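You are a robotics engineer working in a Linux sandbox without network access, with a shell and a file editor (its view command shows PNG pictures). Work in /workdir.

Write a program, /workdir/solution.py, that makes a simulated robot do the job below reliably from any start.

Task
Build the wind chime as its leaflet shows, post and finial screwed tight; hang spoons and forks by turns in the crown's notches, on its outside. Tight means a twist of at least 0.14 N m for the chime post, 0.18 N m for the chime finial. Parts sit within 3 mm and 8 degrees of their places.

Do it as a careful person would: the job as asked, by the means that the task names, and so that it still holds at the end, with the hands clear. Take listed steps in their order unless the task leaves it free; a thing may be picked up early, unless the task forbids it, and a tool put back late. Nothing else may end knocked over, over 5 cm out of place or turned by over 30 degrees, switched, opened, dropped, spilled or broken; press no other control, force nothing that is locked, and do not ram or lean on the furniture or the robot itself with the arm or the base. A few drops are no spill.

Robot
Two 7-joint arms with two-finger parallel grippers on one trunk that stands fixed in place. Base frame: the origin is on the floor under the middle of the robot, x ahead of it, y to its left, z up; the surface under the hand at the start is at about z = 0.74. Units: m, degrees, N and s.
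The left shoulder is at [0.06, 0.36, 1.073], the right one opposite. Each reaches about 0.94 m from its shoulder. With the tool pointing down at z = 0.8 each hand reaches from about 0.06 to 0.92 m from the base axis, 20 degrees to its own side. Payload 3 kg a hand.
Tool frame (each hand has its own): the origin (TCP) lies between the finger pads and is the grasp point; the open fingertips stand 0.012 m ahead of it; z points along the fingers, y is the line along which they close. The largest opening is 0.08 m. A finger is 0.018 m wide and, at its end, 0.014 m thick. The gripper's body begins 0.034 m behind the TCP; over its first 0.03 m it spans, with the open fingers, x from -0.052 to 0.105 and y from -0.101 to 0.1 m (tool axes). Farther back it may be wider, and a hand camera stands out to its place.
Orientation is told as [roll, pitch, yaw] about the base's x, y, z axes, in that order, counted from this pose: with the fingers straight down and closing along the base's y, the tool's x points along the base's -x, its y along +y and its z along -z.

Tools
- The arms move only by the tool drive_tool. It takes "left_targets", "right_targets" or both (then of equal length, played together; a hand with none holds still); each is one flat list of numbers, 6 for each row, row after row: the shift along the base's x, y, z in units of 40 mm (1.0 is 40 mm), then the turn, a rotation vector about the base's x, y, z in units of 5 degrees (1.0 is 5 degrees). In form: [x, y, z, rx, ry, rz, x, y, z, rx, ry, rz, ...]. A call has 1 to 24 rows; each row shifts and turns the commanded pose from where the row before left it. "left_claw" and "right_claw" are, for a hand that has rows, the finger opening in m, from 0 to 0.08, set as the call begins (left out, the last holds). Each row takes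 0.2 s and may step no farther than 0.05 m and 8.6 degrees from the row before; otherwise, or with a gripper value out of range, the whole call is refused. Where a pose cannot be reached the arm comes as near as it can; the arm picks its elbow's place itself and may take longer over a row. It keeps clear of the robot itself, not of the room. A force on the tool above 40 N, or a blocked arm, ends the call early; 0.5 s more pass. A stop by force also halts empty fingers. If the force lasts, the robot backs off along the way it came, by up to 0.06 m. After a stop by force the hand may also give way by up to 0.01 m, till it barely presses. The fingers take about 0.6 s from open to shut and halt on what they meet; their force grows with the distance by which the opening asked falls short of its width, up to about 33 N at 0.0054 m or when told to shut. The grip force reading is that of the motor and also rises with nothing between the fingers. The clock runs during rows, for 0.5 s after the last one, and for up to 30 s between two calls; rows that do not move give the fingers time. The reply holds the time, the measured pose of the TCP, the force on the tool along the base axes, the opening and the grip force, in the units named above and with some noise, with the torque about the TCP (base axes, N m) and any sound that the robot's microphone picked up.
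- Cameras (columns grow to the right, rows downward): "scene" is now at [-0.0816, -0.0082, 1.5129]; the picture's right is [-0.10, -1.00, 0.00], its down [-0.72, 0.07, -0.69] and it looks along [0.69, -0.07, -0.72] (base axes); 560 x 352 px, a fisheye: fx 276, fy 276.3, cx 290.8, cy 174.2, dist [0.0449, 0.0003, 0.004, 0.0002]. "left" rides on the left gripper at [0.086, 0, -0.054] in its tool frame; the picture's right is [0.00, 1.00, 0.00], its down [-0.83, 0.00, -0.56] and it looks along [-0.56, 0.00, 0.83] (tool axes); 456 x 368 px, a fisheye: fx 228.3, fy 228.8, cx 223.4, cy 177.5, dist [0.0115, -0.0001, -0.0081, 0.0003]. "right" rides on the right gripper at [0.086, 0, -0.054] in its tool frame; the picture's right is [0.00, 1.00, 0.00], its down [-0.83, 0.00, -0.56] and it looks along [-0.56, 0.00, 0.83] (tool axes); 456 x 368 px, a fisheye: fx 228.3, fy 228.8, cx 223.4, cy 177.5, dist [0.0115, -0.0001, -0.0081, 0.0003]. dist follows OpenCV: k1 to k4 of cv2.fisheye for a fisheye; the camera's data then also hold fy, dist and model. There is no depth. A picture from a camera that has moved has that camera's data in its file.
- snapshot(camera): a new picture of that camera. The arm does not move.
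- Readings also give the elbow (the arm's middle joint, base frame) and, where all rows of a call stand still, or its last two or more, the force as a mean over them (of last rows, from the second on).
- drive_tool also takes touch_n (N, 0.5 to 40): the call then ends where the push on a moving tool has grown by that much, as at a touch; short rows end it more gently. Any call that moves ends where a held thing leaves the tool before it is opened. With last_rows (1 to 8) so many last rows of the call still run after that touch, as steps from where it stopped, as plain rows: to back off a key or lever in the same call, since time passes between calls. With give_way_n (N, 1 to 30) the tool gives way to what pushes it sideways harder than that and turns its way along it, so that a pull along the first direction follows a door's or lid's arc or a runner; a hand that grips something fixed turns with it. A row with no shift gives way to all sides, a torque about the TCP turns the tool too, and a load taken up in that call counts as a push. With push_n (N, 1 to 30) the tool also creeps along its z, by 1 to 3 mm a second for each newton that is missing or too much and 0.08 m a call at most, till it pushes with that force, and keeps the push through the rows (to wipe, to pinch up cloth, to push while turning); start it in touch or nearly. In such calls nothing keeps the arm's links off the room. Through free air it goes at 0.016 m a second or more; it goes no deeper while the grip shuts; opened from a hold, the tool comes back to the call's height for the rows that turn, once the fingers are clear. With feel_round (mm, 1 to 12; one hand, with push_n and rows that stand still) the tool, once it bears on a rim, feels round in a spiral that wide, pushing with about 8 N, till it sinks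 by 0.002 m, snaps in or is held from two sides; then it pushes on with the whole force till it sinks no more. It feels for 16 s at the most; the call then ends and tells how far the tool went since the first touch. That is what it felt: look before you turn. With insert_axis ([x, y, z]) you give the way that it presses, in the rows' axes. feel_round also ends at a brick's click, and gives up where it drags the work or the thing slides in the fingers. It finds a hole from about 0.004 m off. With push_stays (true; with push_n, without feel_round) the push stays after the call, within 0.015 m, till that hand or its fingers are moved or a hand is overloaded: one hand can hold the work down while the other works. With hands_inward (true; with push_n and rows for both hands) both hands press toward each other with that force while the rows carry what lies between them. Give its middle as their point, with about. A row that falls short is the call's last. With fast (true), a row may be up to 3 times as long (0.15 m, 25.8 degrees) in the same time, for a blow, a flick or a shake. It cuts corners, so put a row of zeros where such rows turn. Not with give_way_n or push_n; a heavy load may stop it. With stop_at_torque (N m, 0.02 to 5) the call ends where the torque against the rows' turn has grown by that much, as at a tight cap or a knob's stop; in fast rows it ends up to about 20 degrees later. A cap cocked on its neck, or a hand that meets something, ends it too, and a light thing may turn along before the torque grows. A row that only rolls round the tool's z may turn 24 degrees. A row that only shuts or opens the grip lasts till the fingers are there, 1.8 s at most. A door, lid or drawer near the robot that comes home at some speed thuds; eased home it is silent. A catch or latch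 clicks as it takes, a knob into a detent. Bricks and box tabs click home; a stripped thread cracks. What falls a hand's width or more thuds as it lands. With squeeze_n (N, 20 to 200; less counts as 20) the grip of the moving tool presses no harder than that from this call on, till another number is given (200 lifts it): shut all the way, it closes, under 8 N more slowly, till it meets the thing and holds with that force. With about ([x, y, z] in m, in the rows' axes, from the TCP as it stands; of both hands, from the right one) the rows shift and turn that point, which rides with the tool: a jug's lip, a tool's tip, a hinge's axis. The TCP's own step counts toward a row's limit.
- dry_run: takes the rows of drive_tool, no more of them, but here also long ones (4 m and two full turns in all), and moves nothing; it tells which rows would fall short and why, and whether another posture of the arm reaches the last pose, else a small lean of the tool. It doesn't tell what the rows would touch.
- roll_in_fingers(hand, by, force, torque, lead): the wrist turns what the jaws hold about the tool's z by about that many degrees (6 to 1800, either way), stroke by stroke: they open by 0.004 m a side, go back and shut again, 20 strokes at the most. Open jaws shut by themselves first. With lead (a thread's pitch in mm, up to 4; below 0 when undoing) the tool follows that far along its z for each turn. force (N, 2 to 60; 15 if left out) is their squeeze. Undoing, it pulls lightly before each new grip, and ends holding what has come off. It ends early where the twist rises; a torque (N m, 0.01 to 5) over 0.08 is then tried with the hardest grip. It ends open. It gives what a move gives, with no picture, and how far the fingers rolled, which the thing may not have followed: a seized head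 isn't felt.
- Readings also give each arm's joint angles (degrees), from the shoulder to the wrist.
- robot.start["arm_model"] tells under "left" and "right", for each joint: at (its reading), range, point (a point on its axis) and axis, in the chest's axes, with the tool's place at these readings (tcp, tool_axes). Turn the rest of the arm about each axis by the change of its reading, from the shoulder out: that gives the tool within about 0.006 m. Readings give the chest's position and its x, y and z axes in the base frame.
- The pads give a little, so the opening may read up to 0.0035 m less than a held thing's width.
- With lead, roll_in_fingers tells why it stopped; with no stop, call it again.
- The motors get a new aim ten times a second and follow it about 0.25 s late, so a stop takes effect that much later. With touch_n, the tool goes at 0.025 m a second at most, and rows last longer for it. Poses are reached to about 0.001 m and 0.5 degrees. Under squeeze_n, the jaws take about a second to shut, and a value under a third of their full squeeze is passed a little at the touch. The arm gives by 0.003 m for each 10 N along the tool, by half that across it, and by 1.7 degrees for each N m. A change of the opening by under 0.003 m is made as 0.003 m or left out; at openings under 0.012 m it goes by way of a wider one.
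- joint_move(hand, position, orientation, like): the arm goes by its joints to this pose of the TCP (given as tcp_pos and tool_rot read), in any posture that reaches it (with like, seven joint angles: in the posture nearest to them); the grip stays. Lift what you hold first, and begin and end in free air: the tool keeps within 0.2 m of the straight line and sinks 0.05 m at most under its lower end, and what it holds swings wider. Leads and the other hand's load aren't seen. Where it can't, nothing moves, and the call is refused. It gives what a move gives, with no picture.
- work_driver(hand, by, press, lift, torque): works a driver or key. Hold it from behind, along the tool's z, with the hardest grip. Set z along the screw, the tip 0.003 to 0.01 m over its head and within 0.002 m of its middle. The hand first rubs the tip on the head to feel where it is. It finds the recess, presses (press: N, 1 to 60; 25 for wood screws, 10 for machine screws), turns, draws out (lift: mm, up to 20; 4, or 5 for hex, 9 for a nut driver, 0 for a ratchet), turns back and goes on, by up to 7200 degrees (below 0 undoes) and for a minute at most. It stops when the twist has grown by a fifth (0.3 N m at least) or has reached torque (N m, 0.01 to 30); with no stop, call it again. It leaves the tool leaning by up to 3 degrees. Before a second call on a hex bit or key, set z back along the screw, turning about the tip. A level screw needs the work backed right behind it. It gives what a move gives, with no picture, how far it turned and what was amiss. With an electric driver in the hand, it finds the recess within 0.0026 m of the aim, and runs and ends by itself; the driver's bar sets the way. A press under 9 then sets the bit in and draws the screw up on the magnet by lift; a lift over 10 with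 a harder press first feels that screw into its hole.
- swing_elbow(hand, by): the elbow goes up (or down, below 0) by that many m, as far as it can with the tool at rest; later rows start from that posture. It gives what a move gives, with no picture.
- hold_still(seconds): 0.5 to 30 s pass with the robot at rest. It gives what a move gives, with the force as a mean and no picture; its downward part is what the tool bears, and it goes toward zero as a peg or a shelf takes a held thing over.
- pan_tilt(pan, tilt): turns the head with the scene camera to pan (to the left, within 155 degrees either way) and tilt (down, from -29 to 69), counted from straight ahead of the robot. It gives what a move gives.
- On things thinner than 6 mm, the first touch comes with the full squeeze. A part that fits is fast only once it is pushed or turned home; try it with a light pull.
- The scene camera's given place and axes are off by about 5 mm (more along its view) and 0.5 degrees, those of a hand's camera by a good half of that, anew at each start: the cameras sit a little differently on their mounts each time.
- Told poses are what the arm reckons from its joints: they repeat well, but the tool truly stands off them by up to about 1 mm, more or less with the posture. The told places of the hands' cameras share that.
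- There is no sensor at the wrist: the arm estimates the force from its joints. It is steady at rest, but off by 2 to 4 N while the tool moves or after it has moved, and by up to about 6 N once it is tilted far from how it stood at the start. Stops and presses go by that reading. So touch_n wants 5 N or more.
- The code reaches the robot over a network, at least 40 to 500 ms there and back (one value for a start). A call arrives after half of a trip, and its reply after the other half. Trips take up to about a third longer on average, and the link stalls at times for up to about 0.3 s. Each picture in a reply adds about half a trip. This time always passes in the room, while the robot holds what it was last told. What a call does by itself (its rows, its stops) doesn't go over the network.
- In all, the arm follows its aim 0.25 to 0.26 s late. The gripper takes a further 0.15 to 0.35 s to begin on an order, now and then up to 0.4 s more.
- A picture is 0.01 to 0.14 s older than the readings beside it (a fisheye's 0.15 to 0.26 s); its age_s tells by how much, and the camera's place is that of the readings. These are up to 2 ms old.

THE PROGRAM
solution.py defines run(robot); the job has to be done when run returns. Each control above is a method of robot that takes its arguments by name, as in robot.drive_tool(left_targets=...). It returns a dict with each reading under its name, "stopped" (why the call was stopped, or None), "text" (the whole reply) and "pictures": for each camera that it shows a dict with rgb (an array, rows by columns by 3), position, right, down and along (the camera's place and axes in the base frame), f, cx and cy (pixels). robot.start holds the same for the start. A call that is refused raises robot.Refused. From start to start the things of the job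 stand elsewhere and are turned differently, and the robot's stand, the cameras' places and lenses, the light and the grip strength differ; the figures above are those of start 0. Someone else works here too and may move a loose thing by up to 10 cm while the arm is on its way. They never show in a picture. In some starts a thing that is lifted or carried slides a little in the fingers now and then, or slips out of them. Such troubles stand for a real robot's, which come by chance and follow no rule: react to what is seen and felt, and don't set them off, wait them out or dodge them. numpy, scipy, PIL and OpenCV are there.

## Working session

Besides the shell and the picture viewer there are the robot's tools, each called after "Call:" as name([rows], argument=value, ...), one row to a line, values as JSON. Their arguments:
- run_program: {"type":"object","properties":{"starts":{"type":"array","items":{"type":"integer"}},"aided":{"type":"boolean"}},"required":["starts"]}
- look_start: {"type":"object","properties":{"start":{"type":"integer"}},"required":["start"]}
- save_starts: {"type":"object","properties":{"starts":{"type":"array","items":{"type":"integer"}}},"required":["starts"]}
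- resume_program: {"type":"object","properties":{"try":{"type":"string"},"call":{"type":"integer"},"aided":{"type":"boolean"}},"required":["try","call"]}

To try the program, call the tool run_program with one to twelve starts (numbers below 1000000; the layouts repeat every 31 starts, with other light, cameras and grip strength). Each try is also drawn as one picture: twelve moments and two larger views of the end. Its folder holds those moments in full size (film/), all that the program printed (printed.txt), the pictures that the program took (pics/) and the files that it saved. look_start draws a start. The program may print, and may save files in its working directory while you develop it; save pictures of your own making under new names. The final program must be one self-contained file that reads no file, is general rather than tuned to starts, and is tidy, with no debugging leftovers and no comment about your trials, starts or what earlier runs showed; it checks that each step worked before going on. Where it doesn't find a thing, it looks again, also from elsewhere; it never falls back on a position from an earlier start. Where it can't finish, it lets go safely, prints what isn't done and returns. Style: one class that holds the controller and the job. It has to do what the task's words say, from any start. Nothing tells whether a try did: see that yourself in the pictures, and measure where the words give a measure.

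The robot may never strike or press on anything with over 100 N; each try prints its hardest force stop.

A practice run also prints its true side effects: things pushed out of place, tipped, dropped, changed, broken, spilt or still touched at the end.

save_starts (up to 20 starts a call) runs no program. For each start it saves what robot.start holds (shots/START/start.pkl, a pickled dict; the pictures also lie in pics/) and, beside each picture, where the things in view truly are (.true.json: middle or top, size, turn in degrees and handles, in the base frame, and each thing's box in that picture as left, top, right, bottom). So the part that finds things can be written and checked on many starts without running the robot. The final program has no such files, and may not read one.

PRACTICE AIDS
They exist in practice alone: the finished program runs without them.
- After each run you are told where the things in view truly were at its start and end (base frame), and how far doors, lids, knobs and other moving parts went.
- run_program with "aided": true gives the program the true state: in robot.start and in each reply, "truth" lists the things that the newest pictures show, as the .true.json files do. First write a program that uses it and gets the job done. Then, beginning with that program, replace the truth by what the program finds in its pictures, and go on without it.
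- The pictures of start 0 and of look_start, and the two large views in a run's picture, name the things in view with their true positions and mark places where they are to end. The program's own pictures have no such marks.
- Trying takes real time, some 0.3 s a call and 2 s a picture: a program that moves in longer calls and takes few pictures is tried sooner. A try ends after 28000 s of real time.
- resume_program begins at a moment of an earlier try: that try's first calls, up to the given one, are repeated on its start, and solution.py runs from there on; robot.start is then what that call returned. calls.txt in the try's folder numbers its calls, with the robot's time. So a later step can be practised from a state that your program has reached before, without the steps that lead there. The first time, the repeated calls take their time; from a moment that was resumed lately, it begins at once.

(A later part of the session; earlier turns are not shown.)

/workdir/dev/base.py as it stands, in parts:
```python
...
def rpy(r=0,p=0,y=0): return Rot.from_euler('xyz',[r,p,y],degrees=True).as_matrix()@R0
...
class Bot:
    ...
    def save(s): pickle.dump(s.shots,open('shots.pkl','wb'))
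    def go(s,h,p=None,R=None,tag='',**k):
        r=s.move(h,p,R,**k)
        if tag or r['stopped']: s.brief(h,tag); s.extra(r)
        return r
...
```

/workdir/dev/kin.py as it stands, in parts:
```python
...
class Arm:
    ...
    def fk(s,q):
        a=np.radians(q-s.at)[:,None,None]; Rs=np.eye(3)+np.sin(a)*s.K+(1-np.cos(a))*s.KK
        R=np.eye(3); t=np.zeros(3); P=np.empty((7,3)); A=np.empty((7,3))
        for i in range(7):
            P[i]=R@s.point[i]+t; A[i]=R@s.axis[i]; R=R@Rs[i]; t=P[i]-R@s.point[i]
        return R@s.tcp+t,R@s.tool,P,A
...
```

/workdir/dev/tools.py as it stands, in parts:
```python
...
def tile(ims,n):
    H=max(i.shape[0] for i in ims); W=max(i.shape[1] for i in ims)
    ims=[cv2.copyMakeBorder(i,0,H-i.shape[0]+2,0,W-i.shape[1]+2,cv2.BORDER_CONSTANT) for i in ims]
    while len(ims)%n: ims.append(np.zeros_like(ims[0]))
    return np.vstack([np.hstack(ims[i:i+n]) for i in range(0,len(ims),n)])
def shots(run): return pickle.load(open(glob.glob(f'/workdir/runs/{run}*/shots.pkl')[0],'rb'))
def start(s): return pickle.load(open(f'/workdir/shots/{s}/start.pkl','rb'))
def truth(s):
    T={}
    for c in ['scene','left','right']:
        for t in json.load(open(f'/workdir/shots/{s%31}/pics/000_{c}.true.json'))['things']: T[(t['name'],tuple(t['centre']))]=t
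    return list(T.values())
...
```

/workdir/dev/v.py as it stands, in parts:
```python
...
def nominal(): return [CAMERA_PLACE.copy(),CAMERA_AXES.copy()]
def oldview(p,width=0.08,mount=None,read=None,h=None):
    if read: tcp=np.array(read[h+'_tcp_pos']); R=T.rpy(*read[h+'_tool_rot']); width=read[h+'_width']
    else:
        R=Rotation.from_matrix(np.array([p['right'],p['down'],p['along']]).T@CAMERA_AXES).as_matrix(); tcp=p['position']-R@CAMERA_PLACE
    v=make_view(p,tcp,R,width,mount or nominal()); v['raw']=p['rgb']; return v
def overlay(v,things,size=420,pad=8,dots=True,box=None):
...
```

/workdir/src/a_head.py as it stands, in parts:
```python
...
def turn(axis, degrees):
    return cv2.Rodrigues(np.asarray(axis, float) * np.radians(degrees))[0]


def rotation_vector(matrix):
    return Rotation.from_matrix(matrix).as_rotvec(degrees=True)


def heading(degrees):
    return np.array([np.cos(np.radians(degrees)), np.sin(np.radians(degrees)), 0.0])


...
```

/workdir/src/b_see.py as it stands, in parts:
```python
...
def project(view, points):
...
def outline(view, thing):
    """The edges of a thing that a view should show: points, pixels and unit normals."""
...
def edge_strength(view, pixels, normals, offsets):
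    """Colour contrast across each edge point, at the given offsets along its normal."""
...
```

View /workdir/tmp/a.png

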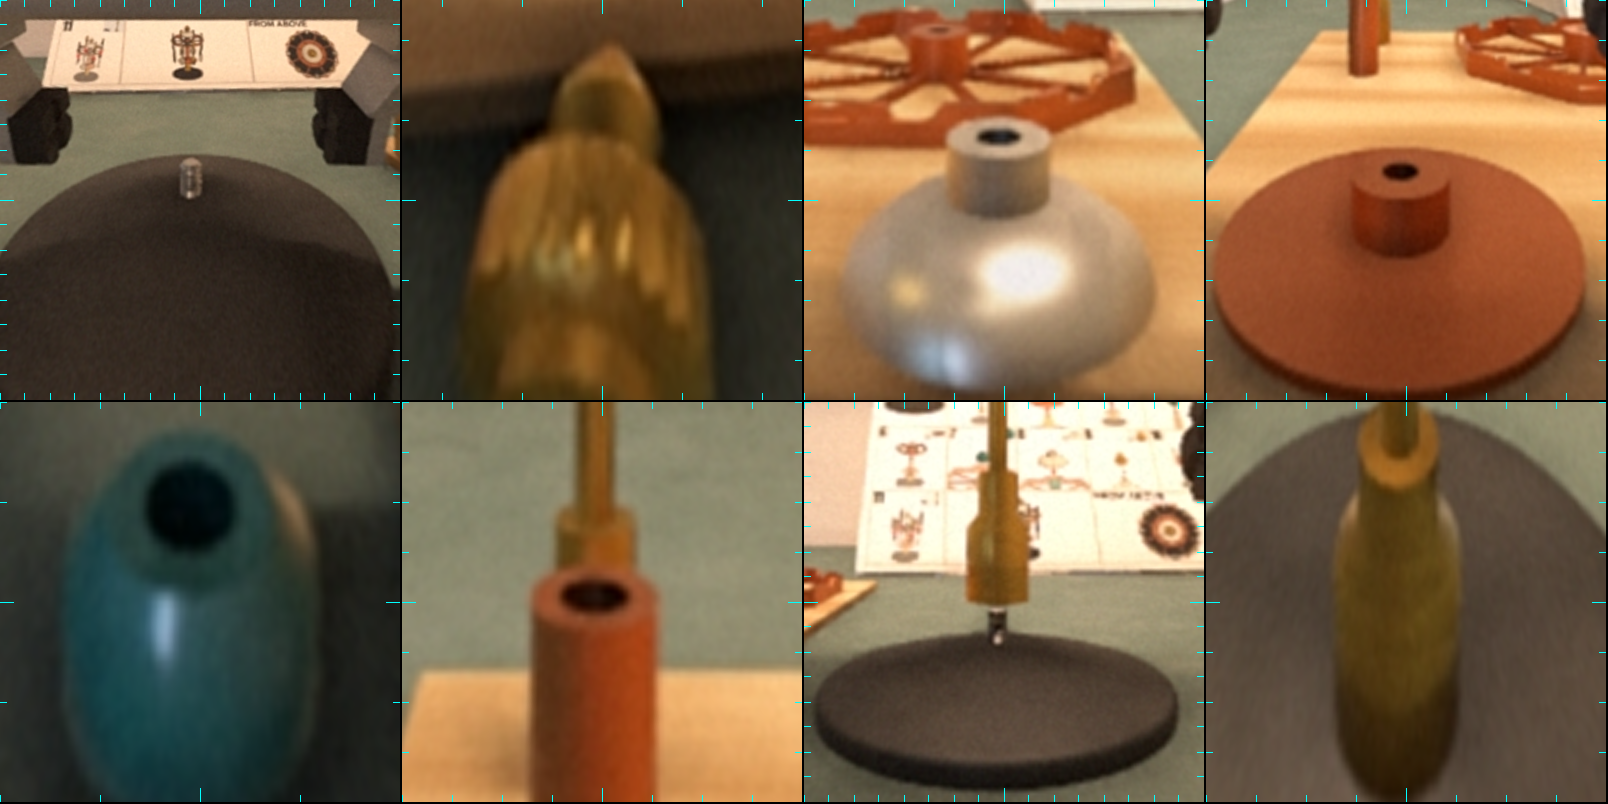

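```bash
cd /workdir && cat > dev/e11.py <<'E'
def run(robot):
    b=Bot(robot); go=b.go; L='left'; Rt='right'
    def snap(h,tag):
        b.snap(h,tag); b.shots[-1][3]['read']={k:v for k,v in b.last.items() if k not in('pictures','truth')}
    TT=robot.start['truth']
    def tr(n): return [t for t in TT if n in t['name']]
    def d(a): return np.array([np.cos(np.radians(a)),np.sin(np.radians(a)),0])
    go(Rt,[0.45,-0.4,1.05],rpy())
    for n,z in(('dome',0.80),('disc',0.79),('foot',0.83)):
        p=np.array(tr(n)[0]['centre']); p[2]=z
        go(L,[p[0],p[1],0.98],rpy())
        go(L,p+[0.06,0,0.05+(0.04 if n=='foot' else 0)],rpy(0,-5,0),hold=1); snap(L,n)
        for yaw in((0,70,-70) if n!='foot' else (0,-30,-60)):
            go(L,p,rpy(0,0,yaw),hold=1); snap(L,n)
        go(L,p+[-0.04,0,0.03],rpy(0,-35,0),hold=1); snap(L,n)
        go(L,[p[0]-0.04,p[1],0.98],rpy())
    p=np.array(tr('crown')[0]['centre'])
    for o,R in(([-0.08,-0.02,0.08],rpy(0,-15,0)),([0,-0.02,0.1],rpy(0,-20,0)),([-0.04,-0.04,0.06],rpy(0,-20,30)),([-0.06,-0.01,0.06],rpy(0,-35,0))):
        go(L,p+o,R,hold=1); snap(L,'crown')
    go(L,[0.6,0.15,1.0],rpy())
    sp=sorted(tr('spoon'),key=lambda t:-t['centre'][1]); fk=sorted(tr('fork'),key=lambda t:-t['centre'][1])
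    yaw=sp[0]['yaw']+90; f=d(yaw); s=d(yaw+90)
    for n,t in(('spoon',sp[1]),('fork',fk[0])):
        p=np.array(t['centre']); p[2]=0.9
        for o,R in((-0.06*f+[0,0,0.05],rpy(0,-20,yaw)),(0.05*f+[0,0,0.05],rpy(0,0,yaw)),([0,0,0.025],rpy(0,0,yaw)),(0.02*s+[0,0,0.035],rpy(0,0,yaw-60))):
            go(Rt,p+o,R,hold=1,claw=0.08); snap(Rt,n)
    p=np.array(sp[0]['centre']); p[2]=0.9; R=rpy(0,0,yaw)
    go(Rt,p+[0,0,0.04],R,claw=0.034); go(Rt,p+[0,0,-0.002],step=0.01,touch_n=6,hold=1,tag='at'); snap(Rt,'grip0')
    go(Rt,claw=0,tag='grip'); snap(Rt,'grip1')
    go(Rt,p+[0,0,0.014],step=0.004,hold=1,tag='lift'); snap(Rt,'grip2')
    go(Rt,p+[0,0,0.014]-0.018*f,step=0.005,tag='out'); go(Rt,p+[0,0,0.1]-0.018*f,step=0.02)
    go(Rt,[0.55,-0.15,1.0],rpy(),hold=1,tag='show'); snap(Rt,'held')
    go(L,[0.55,0.0,0.97],rpy(0,-55,-90),hold=1); snap(L,'show')
    go(Rt,[0.55,-0.08,1.04],rpy(),hold=1); snap(L,'show')
    go(Rt,[0.55,-0.08,1.04],rpy(0,0,80),hold=1); snap(L,'show')
    go(Rt,[0.55,-0.08,1.04],rpy(0,0,40),hold=1); snap(L,'show')
    b.save()
E
cat dev/base.py dev/kin.py dev/e11.py > solution.py
```

```text
(no output)
```

Call:
run_program(starts=[7,11], aided=true)

```text
start 7: the program ran to its end; ended at 125 s after 81 calls; force stops 0; side effects: chime spoon0 is still touched; picture: runs/015_start7/film.png
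truly, at the start (base frame, m): chime foot middle [0.757, -0.097, 0.757], turned 97.0 degrees; clapper disc middle [0.635, 0.278, 0.756], turned 57.0 degrees; copper tube middle [0.775, 0.265, 0.783], turned -90.0 degrees; chime bead middle [0.718, 0.265, 0.758], turned -90.0 degrees; copper crown middle [0.8, 0.14, 0.757], turned -90.0 degrees; chime bead middle [0.564, 0.18, 0.75], turned 32.0 degrees; chime dome middle [0.67, 0.115, 0.761], turned -90.0 degrees; chime spoon middle [0.667, -0.238, 0.831], turned -83.0 degrees; chime fork middle [0.75, -0.255, 0.831], turned -83.0 degrees; chime spoon middle [0.674, -0.291, 0.831], turned -83.0 degrees; chime fork middle [0.757, -0.309, 0.831], turned -83.0 degrees; chime spoon middle [0.68, -0.345, 0.831], turned -83.0 degrees; chime fork middle [0.763, -0.363, 0.831], turned -83.0 degrees; chime spoon middle [0.687, -0.398, 0.831], turned -83.0 degrees; chime fork middle [0.77, -0.416, 0.831], turned -83.0 degrees; chime post middle [0.845, 0.265, 0.864], turned -90.0 degrees
truly, at the end (base frame, m): chime foot middle [0.757, -0.097, 0.757], turned 97.0 degrees; clapper disc middle [0.635, 0.278, 0.756], turned 57.0 degrees; copper tube middle [0.775, 0.265, 0.783], turned -90.0 degrees; chime bead middle [0.718, 0.265, 0.758], turned -90.0 degrees; copper crown middle [0.8, 0.14, 0.757], turned -90.0 degrees; chime bead middle [0.564, 0.18, 0.75], turned 32.0 degrees; chime dome middle [0.67, 0.115, 0.761], turned -90.0 degrees; chime spoon middle [0.549, -0.08, 0.973], turned -49.0 degrees; chime fork middle [0.75, -0.255, 0.831], turned -83.0 degrees; chime spoon middle [0.674, -0.291, 0.831], turned -83.0 degrees; chime fork middle [0.757, -0.309, 0.831], turned -83.0 degrees; chime spoon middle [0.68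, -0.345, 0.831], turned -83.0 degrees; chime fork middle [0.763, -0.363, 0.831], turned -83.0 degrees; chime spoon middle [0.687, -0.398, 0.831], turned -83.0 degrees; chime fork middle [0.77, -0.416, 0.831], turned -83.0 degrees; chime post middle [0.845, 0.265, 0.864], turned -90.0 degrees
at right t 100.6 [0.6674, -0.2378, 0.8983] [0.1, -0.1, 7.0] F [-2.0, -0.6, 1.8] T [0.08, -0.32, 0.03] w 0.034 0.1 stop None
grip right t 102.7 [0.6674, -0.2378, 0.8985] [0.1, -0.1, 7.0] F [-1.9, -0.8, 1.9] T [0.1, -0.33, 0.05] w 0.014 19.7 stop None
lift right t 105.2 [0.6672, -0.2377, 0.9144] [0.1, -0.1, 7.0] F [-0.9, 0.5, 0.4] T [0.11, -0.24, 0.06] w 0.014 19.8 stop None
out right t 107.5 [0.6492, -0.2399, 0.9145] [0.1, -0.1, 7.0] F [-1.8, -2.1, 0.5] T [0.16, -0.37, 0.08] w 0.014 20.2 stop None
show right t 111.3 [0.5496, -0.15, 1.0003] [-0.1, -0.2, 0.3] F [0.9, -2.1, 1.8] T [0.18, -0.12, -0.05] w 0.014 20.3 stop None

start 11: the program ran to its end; ended at 104 s after 81 calls; force stops 0; side effects: chime spoon0 is still touched; picture: runs/015_start11/film.png
truly, at the start (base frame, m): chime foot middle [0.725, -0.126, 0.757], turned 35.0 degrees; clapper disc middle [0.697, 0.261, 0.755], turned 91.0 degrees; copper tube middle [0.775, 0.215, 0.783], turned -90.0 degrees; chime bead middle [0.664, 0.131, 0.758], turned 113.0 degrees; copper crown middle [0.8, 0.09, 0.757], turned -90.0 degrees; chime bead middle [0.658, 0.175, 0.758], turned -154.0 degrees; chime dome middle [0.67, 0.065, 0.761], turned -90.0 degrees; chime spoon middle [0.628, -0.285, 0.831], turned -86.0 degrees; chime fork middle [0.71, -0.308, 0.831], turned -86.0 degrees; chime spoon middle [0.632, -0.339, 0.831], turned -86.0 degrees; chime fork middle [0.714, -0.362, 0.831],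 turned -86.0 degrees; chime spoon middle [0.635, -0.393, 0.831], turned -86.0 degrees; chime fork middle [0.717, -0.416, 0.831], turned -86.0 degrees; chime spoon middle [0.639, -0.447, 0.831], turned -86.0 degrees; chime fork middle [0.721, -0.47, 0.831], turned -86.0 degrees; chime post middle [0.845, 0.215, 0.864], turned -90.0 degrees
truly, at the end (base frame, m): chime foot middle [0.725, -0.126, 0.757], turned 35.0 degrees; clapper disc middle [0.697, 0.261, 0.755], turned 91.0 degrees; chime bead middle [0.664, 0.131, 0.758], turned 113.0 degrees; copper crown middle [0.8, 0.09, 0.757], turned -90.0 degrees; chime bead middle [0.658, 0.175, 0.758], turned -154.0 degrees; chime dome middle [0.67, 0.065, 0.761], turned -90.0 degrees; chime spoon middle [0.551, -0.08, 0.973], turned -52.0 degrees; chime fork middle [0.71, -0.308, 0.831], turned -86.0 degrees; chime spoon middle [0.632, -0.339, 0.831], turned -86.0 degrees; chime fork middle [0.714, -0.362, 0.831], turned -86.0 degrees; chime spoon middle [0.635, -0.393, 0.831], turned -86.0 degrees; chime fork middle [0.717, -0.416, 0.831], turned -86.0 degrees; chime spoon middle [0.639, -0.447, 0.831], turned -86.0 degrees; chime fork middle [0.721, -0.47, 0.831], turned -86.0 degrees; chime post middle [0.845, 0.215, 0.864], turned -90.0 degrees; chime finial middle [0.595, -0.081, 0.753], turned 114.0 degrees
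at right t 84.5 [0.6274, -0.2837, 0.8986] [0.0, -0.2, 3.8] F [0.2, 0.6, -0.3] T [-0.1, 0.08, 0.15] w 0.0342 0.0 stop None
grip right t 86.0 [0.6273, -0.2837, 0.8987] [0.0, -0.2, 3.8] F [0.1, 0.8, -0.1] T [-0.1, 0.06, 0.17] w 0.0139 21.4 stop None
lift right t 88.1 [0.6272, -0.2839, 0.914] [0.0, -0.2, 3.8] F [-0.7, -0.3, -0.1] T [-0.06, -0.11, -0.1] w 0.0139 21.2 stop None
out right t 89.8 [0.6091, -0.285, 0.9146] [0.0, -0.2, 3.8] F [0.6, 0.2, 0.2] T [0.07, 0.03, -0.02] w 0.0139 20.7 stop None
show right t 93.2 [0.5488, -0.1487, 1.0001] [0.1, 0.1, 0.0] F [-1.3, 1.4, 0.0] T [-0.19, -0.26, -0.01] w 0.0139 20.8 stop None
```

```bash
cd /workdir
rm tmp/a.png; python3 -c "
import sys; sys.path.insert(0,'dev')
from tools import *
S=pickle.load(open('runs/015_start11/shots.pkl','rb'))
ims=[cv2.resize(np.ascontiguousarray(p['rgb'][::-1,::-1,::-1][20:320,80:380]),None,fx=1.3,fy=1.3,interpolation=cv2.INTER_CUBIC) for t,c,p,r in S if t in('spoon','fork','grip0','grip1','grip2','held','show')]
del ims[9]
cv2.imwrite('tmp/a.png',tile(ims,5))
"
```

```text
(no output)
```

View /workdir/tmp/a.png

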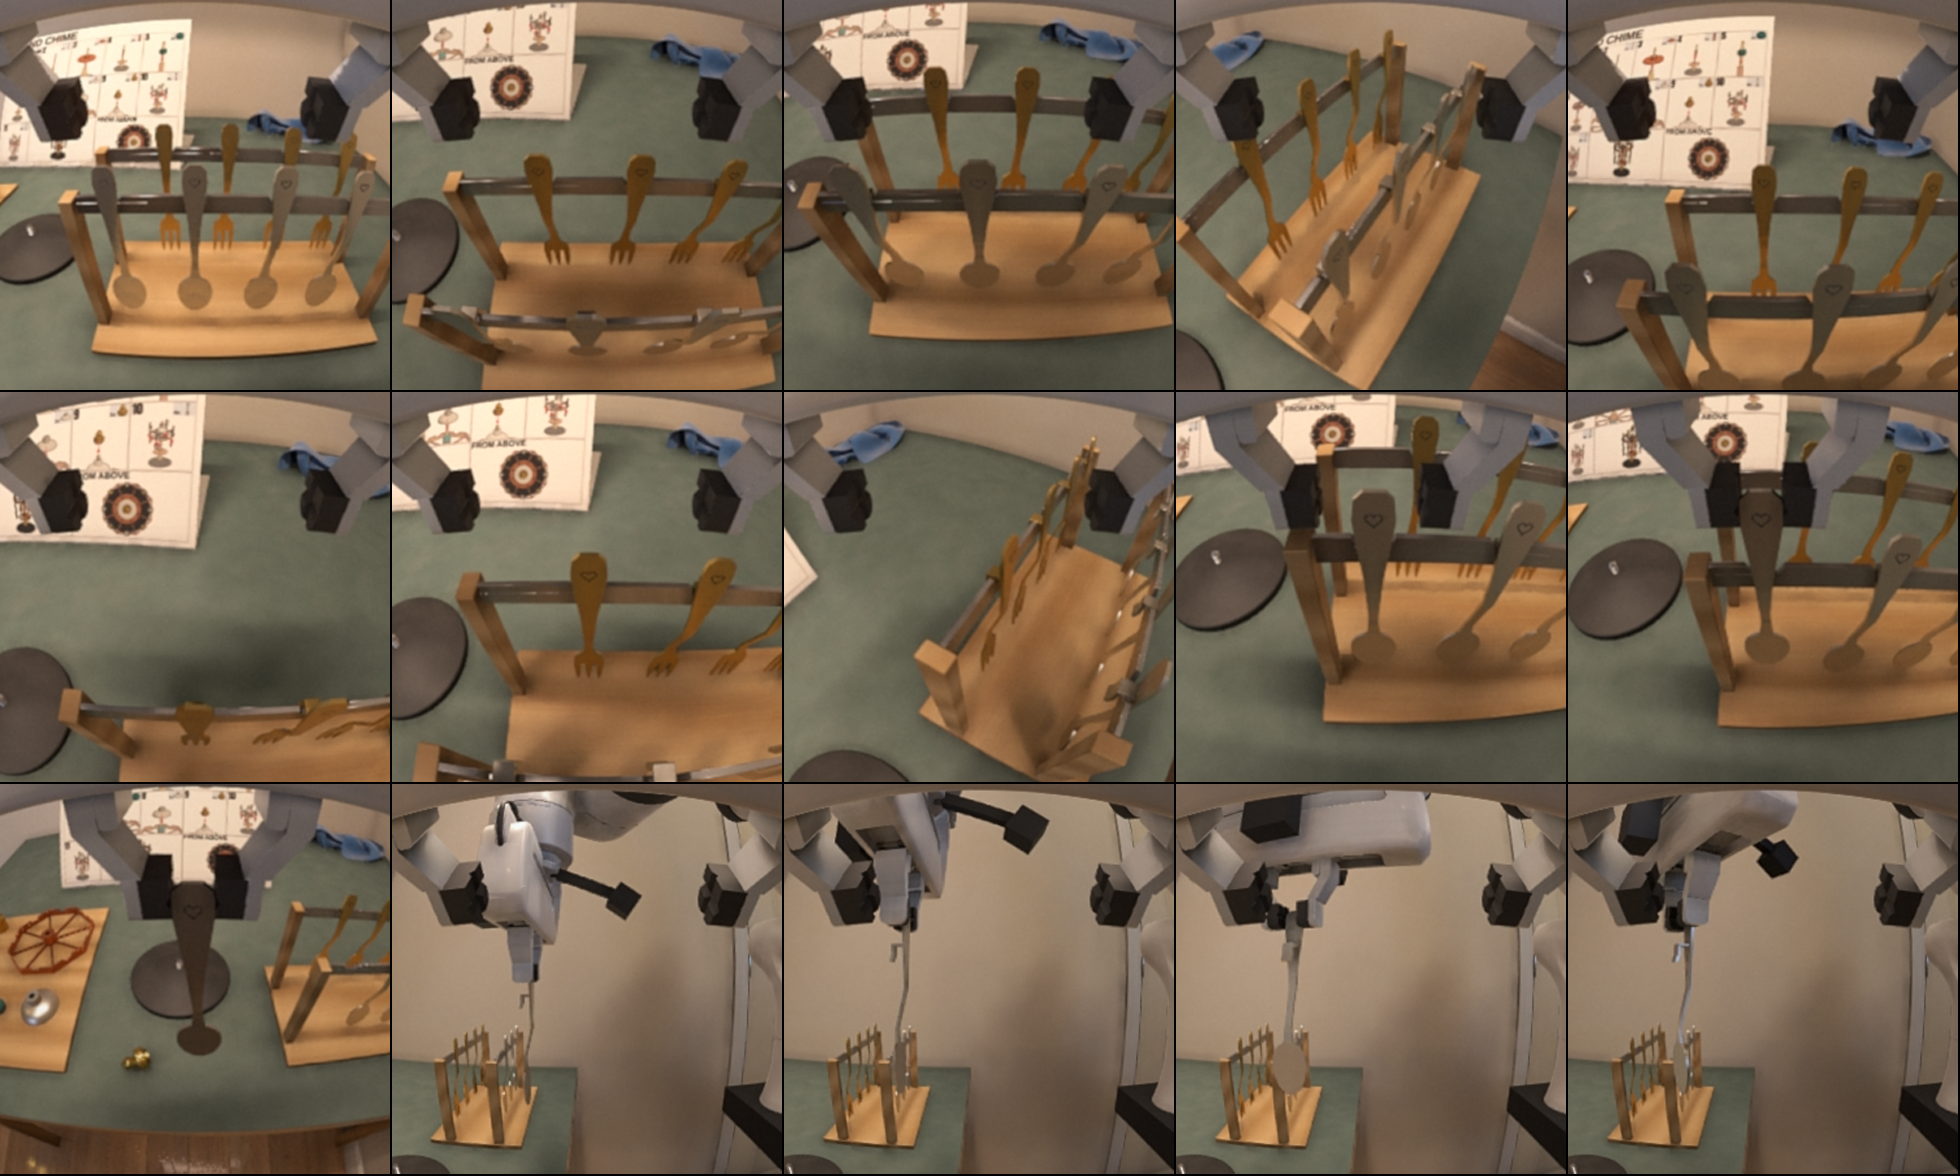

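```bash
cd /workdir && cat > src/c_shapes.py <<'E'


# ---------------------------------------------------------------- the parts, in mm

def lathe(*profile):
    return np.array(profile, float) * MM


def crown_wires(outer=71.5, inner=68.5, top=18, seat=11, mouth=9, throat=6):
    """The octagonal rim with its notches; the x axis goes through a notch."""
    wires = []
    for k in range(8):
        out, side = heading(45 * k), heading(45 * k + 90)
        for radius, face in (outer, out), (inner, -out):
            end = radius * np.tan(np.pi / 8)
            line = [(-end, top), (-mouth, top), (-throat, seat), (throat, seat), (mouth, top), (end, top)]
            edges = [(a, b, UP) for a, b in zip(line, line[1:])] + [((-end, 0), (end, 0), -UP)]
            for a, b, other in edges:
                ends = [(radius * out + y * side + z * UP) * MM for y, z in (a, b)]
                wires.append((*ends, face, other))
    return wires


def ball(radius, height, bore):
    z = np.linspace(0, height, 9)
    return lathe((0, 0), *zip(np.sqrt(radius ** 2 - (z - height / 2) ** 2), z), (bore, height), (bore, height - 1))


def foot(R=68,h=7,r=14,H=22,s=4): return {"profile": lathe((0, 0), (R, 0), (R, h), (r, H), (s, H), (s, 34), (0, 34))}
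def disc(R=42,h=3,k=3.2,r=12,H=16,b=4.5): return {"profile": lathe((0, 0), (R, 0), (R, h), (r, k), (r, H), (b, H), (b, H-1))}
def dome(R=30,h=2,r1=27,z1=8,r2=20,z2=13,k=16,r=10,H=26,b=4.5): return {"profile": lathe((0, 0), (R, 0), (R, h), (r1,z1),(r2,z2), (r, k), (r, H), (b, H), (b, H-1))}
def crown(outer=71.5, inner=68.5, top=18, seat=11, mouth=9, throat=6,r=12,H=18,b=4.5): return {"profile": lathe((0,0),(r,0),(r,H),(b,H),(b,H-1)), "wires": crown_wires(outer,inner,top,seat,mouth,throat)}
def bead(R=12,H=20,b=4.5): return {"profile": ball(R,H,b)}
def tube(r=8,H=70,b=4.5): return {"profile": lathe((0,0),(r,0),(r,H),(b,H),(b,H-1))}
def post(R=12.5,h=30,r=8,k=37,H=50,s=3.9,L=233): return {"profile": lathe((0,0),(R,0),(R,h),(r,k),(r,H),(s,H),(s,L),(0,L))}
E
cat > dev/t1.py <<'E'
from v import *
import inspect
from scipy.optimize import minimize
def thing(shape,p,yaw=0,slack=(.005,.005,.003,0,0,0)): return dict(shape=shape,place=np.array(p,float),axes=turn(UP,yaw),slack=np.array(slack,float))
F=dict(foot=foot,disc=disc,dome=dome,crown=crown,bead=bead,tube=tube,post=post)
def things(s):
    out=[]
    for t in T.truth(s):
        n=[k for k in F if k in t['name']]
        if not n: continue
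        n=n[0]; sh=F[n](); H=sh['profile'][:,1].max()
        th=thing(sh,np.array(t['centre'])-[0,0,H/2],t['yaw'] if n=='crown' else 0,(.005,.005,.003,8 if n=='disc' else 0,8 if n=='disc' else 0,5 if n=='crown' else 0)); th['name']=n; th['true']=th['place'].copy(); out.append(th)
    return out
def load(run,s,h,mount,told=False):
    S=pickle.load(open(f'/workdir/runs/{run}_start{s}/shots.pkl','rb')); V=[]
    for t,c,p,r in S:
        if c==h and t!='show': V.append(oldview(p,mount=mount,width=r['read'][h+'_width']) if told else oldview(p,mount=mount,read=r['read'],h=h)); V[-1]['tag']=t
    return V
def mstr(m): return '%s %s'%(np.round((m[0]-CAMERA_PLACE)*1000,2),np.round(rotation_vector(m[1].T@CAMERA_AXES),2))
if __name__=='__main__':
  for s in(7,11):
    for told in(0,1):
      for run in('014','015'):
        m=nominal(); V=load(run,s,'left',m,told); th=things(s)
        if run=='015': th=[t for t in th if t['name'] in('foot','disc','dome','crown')]
        fit(V,th,(6,5,4,3,3,2,2,2,1.5,1.5),m)
        print(s,told,run,mstr(m),' '.join('%s %s %.2f'%(t['name'],np.round((t['place']-t['true'])*1000,1),t['support']) for t in th))
  ims=[]
  for t in th:
    for v in [v for v in V if v['tag']==t['name']][:5:2]+[V[-1]]*2:
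        if len(ims)<3*(1+[x['name'] for x in th].index(t['name'])): ims.append(overlay(v,[t]))
  save(ims,4)
E
cd dev && time python3 t1.py
```

```text
7 0 014 [-4.99  2.02  5.53] [-0.17 -0.09 -0.45] foot [-0.4 -1.5  0.4] 0.74 disc [-0.1 -0.8 -0.7] 0.64 tube [ 0.4 -1.  -0.1] 0.65 bead [ 0.2 -1.  -0.6] 0.64 crown [ 0.6 -1.4 -1.7] 0.51 bead [ 3.7  1.5 -3.1] 0.38 dome [ 0.1 -1.4 -0.7] 0.61 post [ 0.7 -1.  -0.3] 0.62
7 0 015 [-2.88  2.33  5.17] [-0.05 -0.3  -0.23] foot [-1.7 -2.3  0.2] 0.64 disc [-0.7  0.2  0.2] 0.45 crown [ 1.8  0.7 -2.8] 0.33 dome [ 2.   2.  -2.4] 0.22
7 1 014 [-4.49  2.82  5.75] [-0.14 -0.09 -0.41] foot [-2.4 -1.4  0.2] 0.74 disc [-1.6 -0.1 -0.3] 0.65 tube [-1.  -0.4  0.2] 0.66 bead [-1.2 -0.4 -0.2] 0.65 crown [-1.  -1.  -1.5] 0.52 bead [ 3.1  2.9 -4.4] 0.37 dome [-1.6 -0.7 -0.5] 0.60 post [-0.6 -0.5 -0.2] 0.62
7 1 015 [-2.69  2.24  4.87] [ 0.04 -0.21 -0.21] foot [-3.1 -2.5  0.7] 0.62 disc [-2.2  0.1  1. ] 0.43 crown [ 0.2  0.7 -2.2] 0.33 dome [ 2.   2.3 -1.8] 0.22
11 0 014 [-1.52  1.39  1.17] [ 0.08 -0.24 -0.15] foot [-0.8 -0.1  0.5] 0.75 disc [-0.2 -1.6 -0.1] 0.66 tube [ 0.5 -0.6  0.3] 0.66 bead [ 0.1 -0.3 -0.9] 0.63 crown [ 0.6 -0.9 -1. ] 0.52 bead [ 0.7 -0.5 -1.3] 0.60 dome [ 0.2 -0.6 -0.5] 0.64 post [ 0.7 -0.4 -0.3] 0.63
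11 0 015 [-0.81  1.08  1.39] [ 0.07 -0.46 -0.27] foot [-0.1 -0.   0.7] 0.70 disc [-0.3 -0.7  0. ] 0.49 crown [0.1 0.3 0.7] 0.42 dome [ 0.  0. -0.] 0.54
11 1 014 [-0.9   1.02  1.2 ] [ 0.06 -0.25 -0.28] foot [0.6 0.6 1.8] 0.74 disc [ 0.8 -1.2  0.6] 0.65 tube [ 1.7 -0.2  1.2] 0.66 bead [ 1.3 -0.1 -0. ] 0.63 crown [ 1.8 -0.3 -0.1] 0.52 bead [ 1.8 -0.3 -0.4] 0.60 dome [ 1.4 -0.2  0.6] 0.63 post [2.  0.3 0.6] 0.63
11 1 015 [-0.92  1.14  1.03] [ 0.05 -0.32 -0.21] foot [0.9 0.2 1.4] 0.70 disc [ 1.2 -0.6  0.7] 0.47 crown [1.5 0.5 1.3] 0.42 dome [1.3 0.4 1. ] 0.54
real	0m13.760s
user	0m11.135s
sys	0m0.261s
```

```bash
cd /workdir/dev && cat > t2.py <<'E'
from t1 import *
D=[]
for s in(7,11):
    m=nominal(); V=load('014',s,'left',m); th=things(s)
    fit(V,th,(6,5,4,3,3,2,2,2,1.5,1.5),m)
    V+=load('015',s,'left',m)
    fit(V,th,(5,4,3,3,2,2,2,1.5,1.5),m); D.append((m,V,th))
def score(name,par):
    sh=F[name](*par); tot=0; n=0
    for m,V,th in D:
        for t in th:
            if t['name']!=name: continue
            t=dict(t,shape=sh)
            for v in V:
                dist=np.linalg.norm(v['eye']-t['place'])
                if dist>(0.25 if name not in('post','tube') else 0.33): continue
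                P,px,N=outline(v,t)
                if len(P)<5: continue
                e=edge_strength(v,px,N,np.array([0.]))[:,0]; tot+=np.sqrt(e).mean()*len(P)**.5; n+=len(P)**.5
    return -tot/n
PAR={k:np.array([p.default for p in inspect.signature(f).parameters.values()],float) for k,f in F.items()}
FIX={'post':[6],'bead':[1],'tube':[1]}
for it in range(2):
    for name in F:
        p=PAR[name]; names=list(inspect.signature(F[name]).parameters)
        for i in range(len(p)):
            if i in FIX.get(name,[]): continue
            ds=np.arange(-1.5,1.6,0.25) if it==0 else np.arange(-.6,.61,.1)
            sc=[score(name,p+np.eye(len(p))[i]*d) for d in ds]; p[i]+=ds[np.argmin(ndimage.gaussian_filter1d(sc,1,mode='nearest'))]
        print(name,' '.join('%s=%.1f'%a for a in zip(names,p)),score(name,p),flush=True)
        for m,V,th in D:
            for t in th:
                if t['name']==name: t['shape']=F[name](*p)
    for m,V,th in D:
        fit(V,th,(2,1.5,1.5,1.5),m); print(mstr(m),' '.join('%s %s %.2f'%(t['name'],np.round((t['place']-t['true'])*1000,1),t['support']) for t in th))
pickle.dump((D,PAR),open('../tmp/D.pkl','wb'))
m,V,th=D[1]; ims=[]
for t in th:
    W=sorted(V,key=lambda v:np.linalg.norm(v['eye']-t['place'])+(len(outline(v,t)[0])<15))
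    ims+=[overlay(v,[t],400) for v in W[:1 if t['name'] in('bead','tube','post') else 2]]
save(ims,4)
E
time python3 t2.py
```

```text
foot R=68.0 h=6.8 r=12.5 H=22.2 s=4.0 -1.5214442
disc R=42.0 h=3.0 k=1.7 r=12.0 H=16.0 b=4.2 -1.3752522
dome R=29.8 h=1.5 r1=26.5 z1=8.0 r2=18.5 z2=12.8 k=15.5 r=10.0 H=26.2 b=4.2 -1.2890183
crown outer=71.2 inner=69.0 top=16.5 seat=9.5 mouth=10.5 throat=5.8 r=12.0 H=18.0 b=4.0 -1.2111645
bead R=11.5 H=20.0 b=4.2 -1.4546281
tube r=7.8 H=70.0 b=3.8 -1.7497815
post R=12.0 h=28.5 r=7.5 k=35.5 H=49.8 s=3.9 L=233.0 -1.5111861
[-4.52  2.53  6.43] [-0.14 -0.23 -0.51] foot [-0. -1.  0.] 0.69 disc [-0.2  0.2 -0.4] 0.58 tube [-0.1  0.2  0.1] 0.67 bead [-0.4 -0.  -0.2] 0.66 crown [ 0.  -0.3 -0.5] 0.49 bead [ 3.8  1.8 -3.7] 0.27 dome [-0.  -0.2 -0.8] 0.54 post [0.1 0.2 0.5] 0.61
[-1.36  1.1   1.53] [ 0.06 -0.31 -0.24] foot [-0.2  0.   0.5] 0.70 disc [-0.3 -0.8  0.3] 0.62 tube [0.1 0.3 0.3] 0.72 bead [0.1 0.2 0. ] 0.62 crown [ 0.2  0.1 -0.1] 0.50 bead [0.1 0.3 0. ] 0.61 dome [ 0.1 -0.  -0.1] 0.58 post [0.1 0.3 0.8] 0.65
foot R=68.1 h=6.5 r=11.9 H=21.6 s=3.9 -1.5185908
disc R=42.1 h=2.9 k=1.1 r=11.9 H=16.1 b=4.2 -1.3761889
dome R=29.9 h=1.1 r1=26.5 z1=7.4 r2=19.0 z2=12.8 k=15.4 r=10.0 H=26.4 b=4.2 -1.2966822
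crown outer=71.2 inner=69.2 top=15.9 seat=9.0 mouth=11.1 throat=5.2 r=11.9 H=18.2 b=3.8 -1.2871221
bead R=11.6 H=20.0 b=4.2 -1.4622707
tube r=7.8 H=70.0 b=3.8 -1.7510803
post R=12.1 h=27.9 r=7.6 k=35.1 H=49.9 s=3.9 L=233.0 -1.5198474
[-4.57  2.5   6.38] [-0.13 -0.22 -0.51] foot [-0.  -1.1  0.2] 0.69 disc [-0.2  0.1 -0.3] 0.58 tube [-0.1  0.1  0.2] 0.67 bead [-0.3 -0.  -0.2] 0.67 crown [ 0.  -0.3 -0.7] 0.52 bead [ 4.1  1.7 -3.7] 0.28 dome [-0.  -0.3 -0.6] 0.54 post [0.1 0.2 0.5] 0.62
[-1.34  1.11  1.56] [ 0.06 -0.31 -0.24] foot [-0.1  0.   0.6] 0.69 disc [-0.3 -0.8  0.3] 0.61 tube [0.1 0.3 0.3] 0.72 bead [0.1 0.2 0. ] 0.64 crown [ 0.3  0.1 -0.3] 0.52 bead [0.1 0.3 0. ] 0.62 dome [ 0.1  0.  -0. ] 0.58 post [0.1 0.3 0.8] 0.65
real	0m49.443s
user	0m50.964s
sys	0m0.474s
```

View /workdir/tmp/a.png

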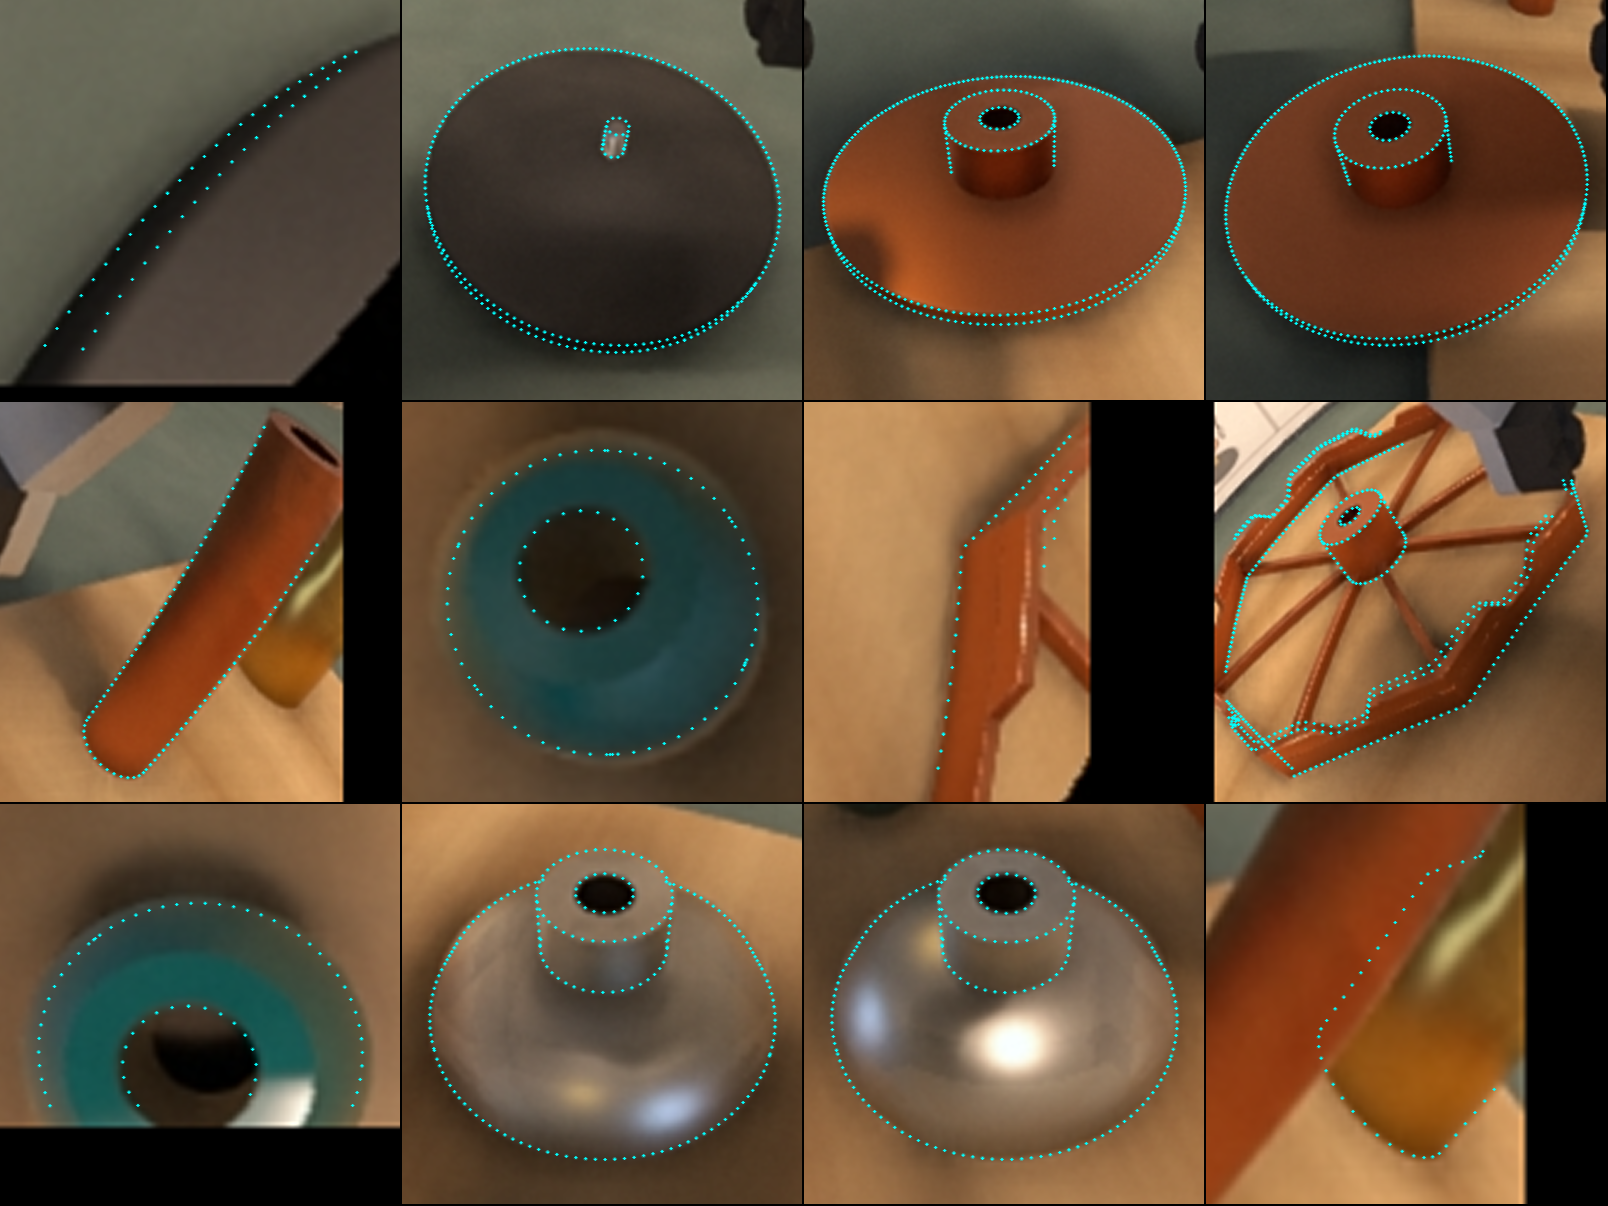

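```bash
cd /workdir/dev && cat >> v.py <<'E'
def plane(v,o,ex,ey,w,h,res,grid=0.005):
    u=(np.arange(int(w/res))-int(w/res)/2+.5)*res; y=(np.arange(int(h/res))-int(h/res)/2+.5)*res
    P=np.asarray(o,float)+u[None,:,None]*np.asarray(ex,float)+y[:,None,None]*np.asarray(ey,float)
    uv=project(v,P).astype(np.float32)
    im=cv2.remap(np.ascontiguousarray(v['raw'][...,::-1]),uv[...,0],uv[...,1],cv2.INTER_CUBIC)
    H,W=im.shape[:2]
    for i in range(-40,41):
        for j in range(-40,41):
            x=int(round(W/2-.5+i*grid/res)); y=int(round(H/2-.5+j*grid/res))
            if 0<=x<W and 0<=y<H: cv2.circle(im,(x,y),2 if i==j==0 else 1,(255,255,0) if (i and j) else (255,0,255),-1)
    return im
E
cat > t3.py <<'E'
from t1 import *
D,PAR=pickle.load(open('../tmp/D.pkl','rb'))
m,V,th=D[1]; c=[t for t in th if t['name']=='crown'][0]; W=[v for v in V if v['tag']=='crown']
ims=[]
ax=[c['axes']@heading(45*k) for k in range(8)]; o=min(ax,key=lambda a:a[0]); s=np.cross(UP,o)
ims.append(plane(W[3],c['place']+0.0713*o+0.01*UP,s,-UP,0.07,0.035,0.0001))
ims.append(plane(W[1],c['place']+0.07*o+0.014*UP,s,o,0.07,0.035,0.0001))
ims.append(plane(W[3],c['place']-0.069*o+0.01*UP,s,-UP,0.07,0.035,0.0001))
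ims.append(plane(W[0],c['place']+0.0713*o+0.01*UP,s,-UP,0.07,0.035,0.0001))
A=T.tile(ims,2)
S=pickle.load(open('/workdir/runs/015_start11/shots.pkl','rb')); ims=[]
for t,c,p,r in S:
    if t=='show':
        v=oldview(p,mount=m,read=r['read'],h='left'); tcp=np.array(r['read']['right_tcp_pos']); R=T.rpy(*r['read']['right_tool_rot'])
        if len(ims)==1: ims.append(plane(v,tcp-[0,0,0.065],R[:,0],-UP,0.04,0.15,0.00021)); ims.append(plane(v,tcp-[0,0,0.025],R[:,0],-UP,0.03,0.05,0.00007))
        elif len(ims)==3: ims.append(plane(v,tcp-[0,0,0.065],R[:,1],-UP,0.04,0.15,0.00021)); ims.append(plane(v,tcp-[0,0,0.025]-0.005*R[:,0],R[:,1],-UP,0.03,0.05,0.00007))
        elif not ims: ims.append(np.zeros((714,10,3),np.uint8))
B=np.hstack([i[:714] for i in ims]); w=max(A.shape[1],B.shape[1])
cv2.imwrite('../tmp/a.png',np.vstack([cv2.copyMakeBorder(i,0,0,0,w-i.shape[1],0) for i in(A,B)]))
E
python3 t3.py
```

```text
(no output)
```

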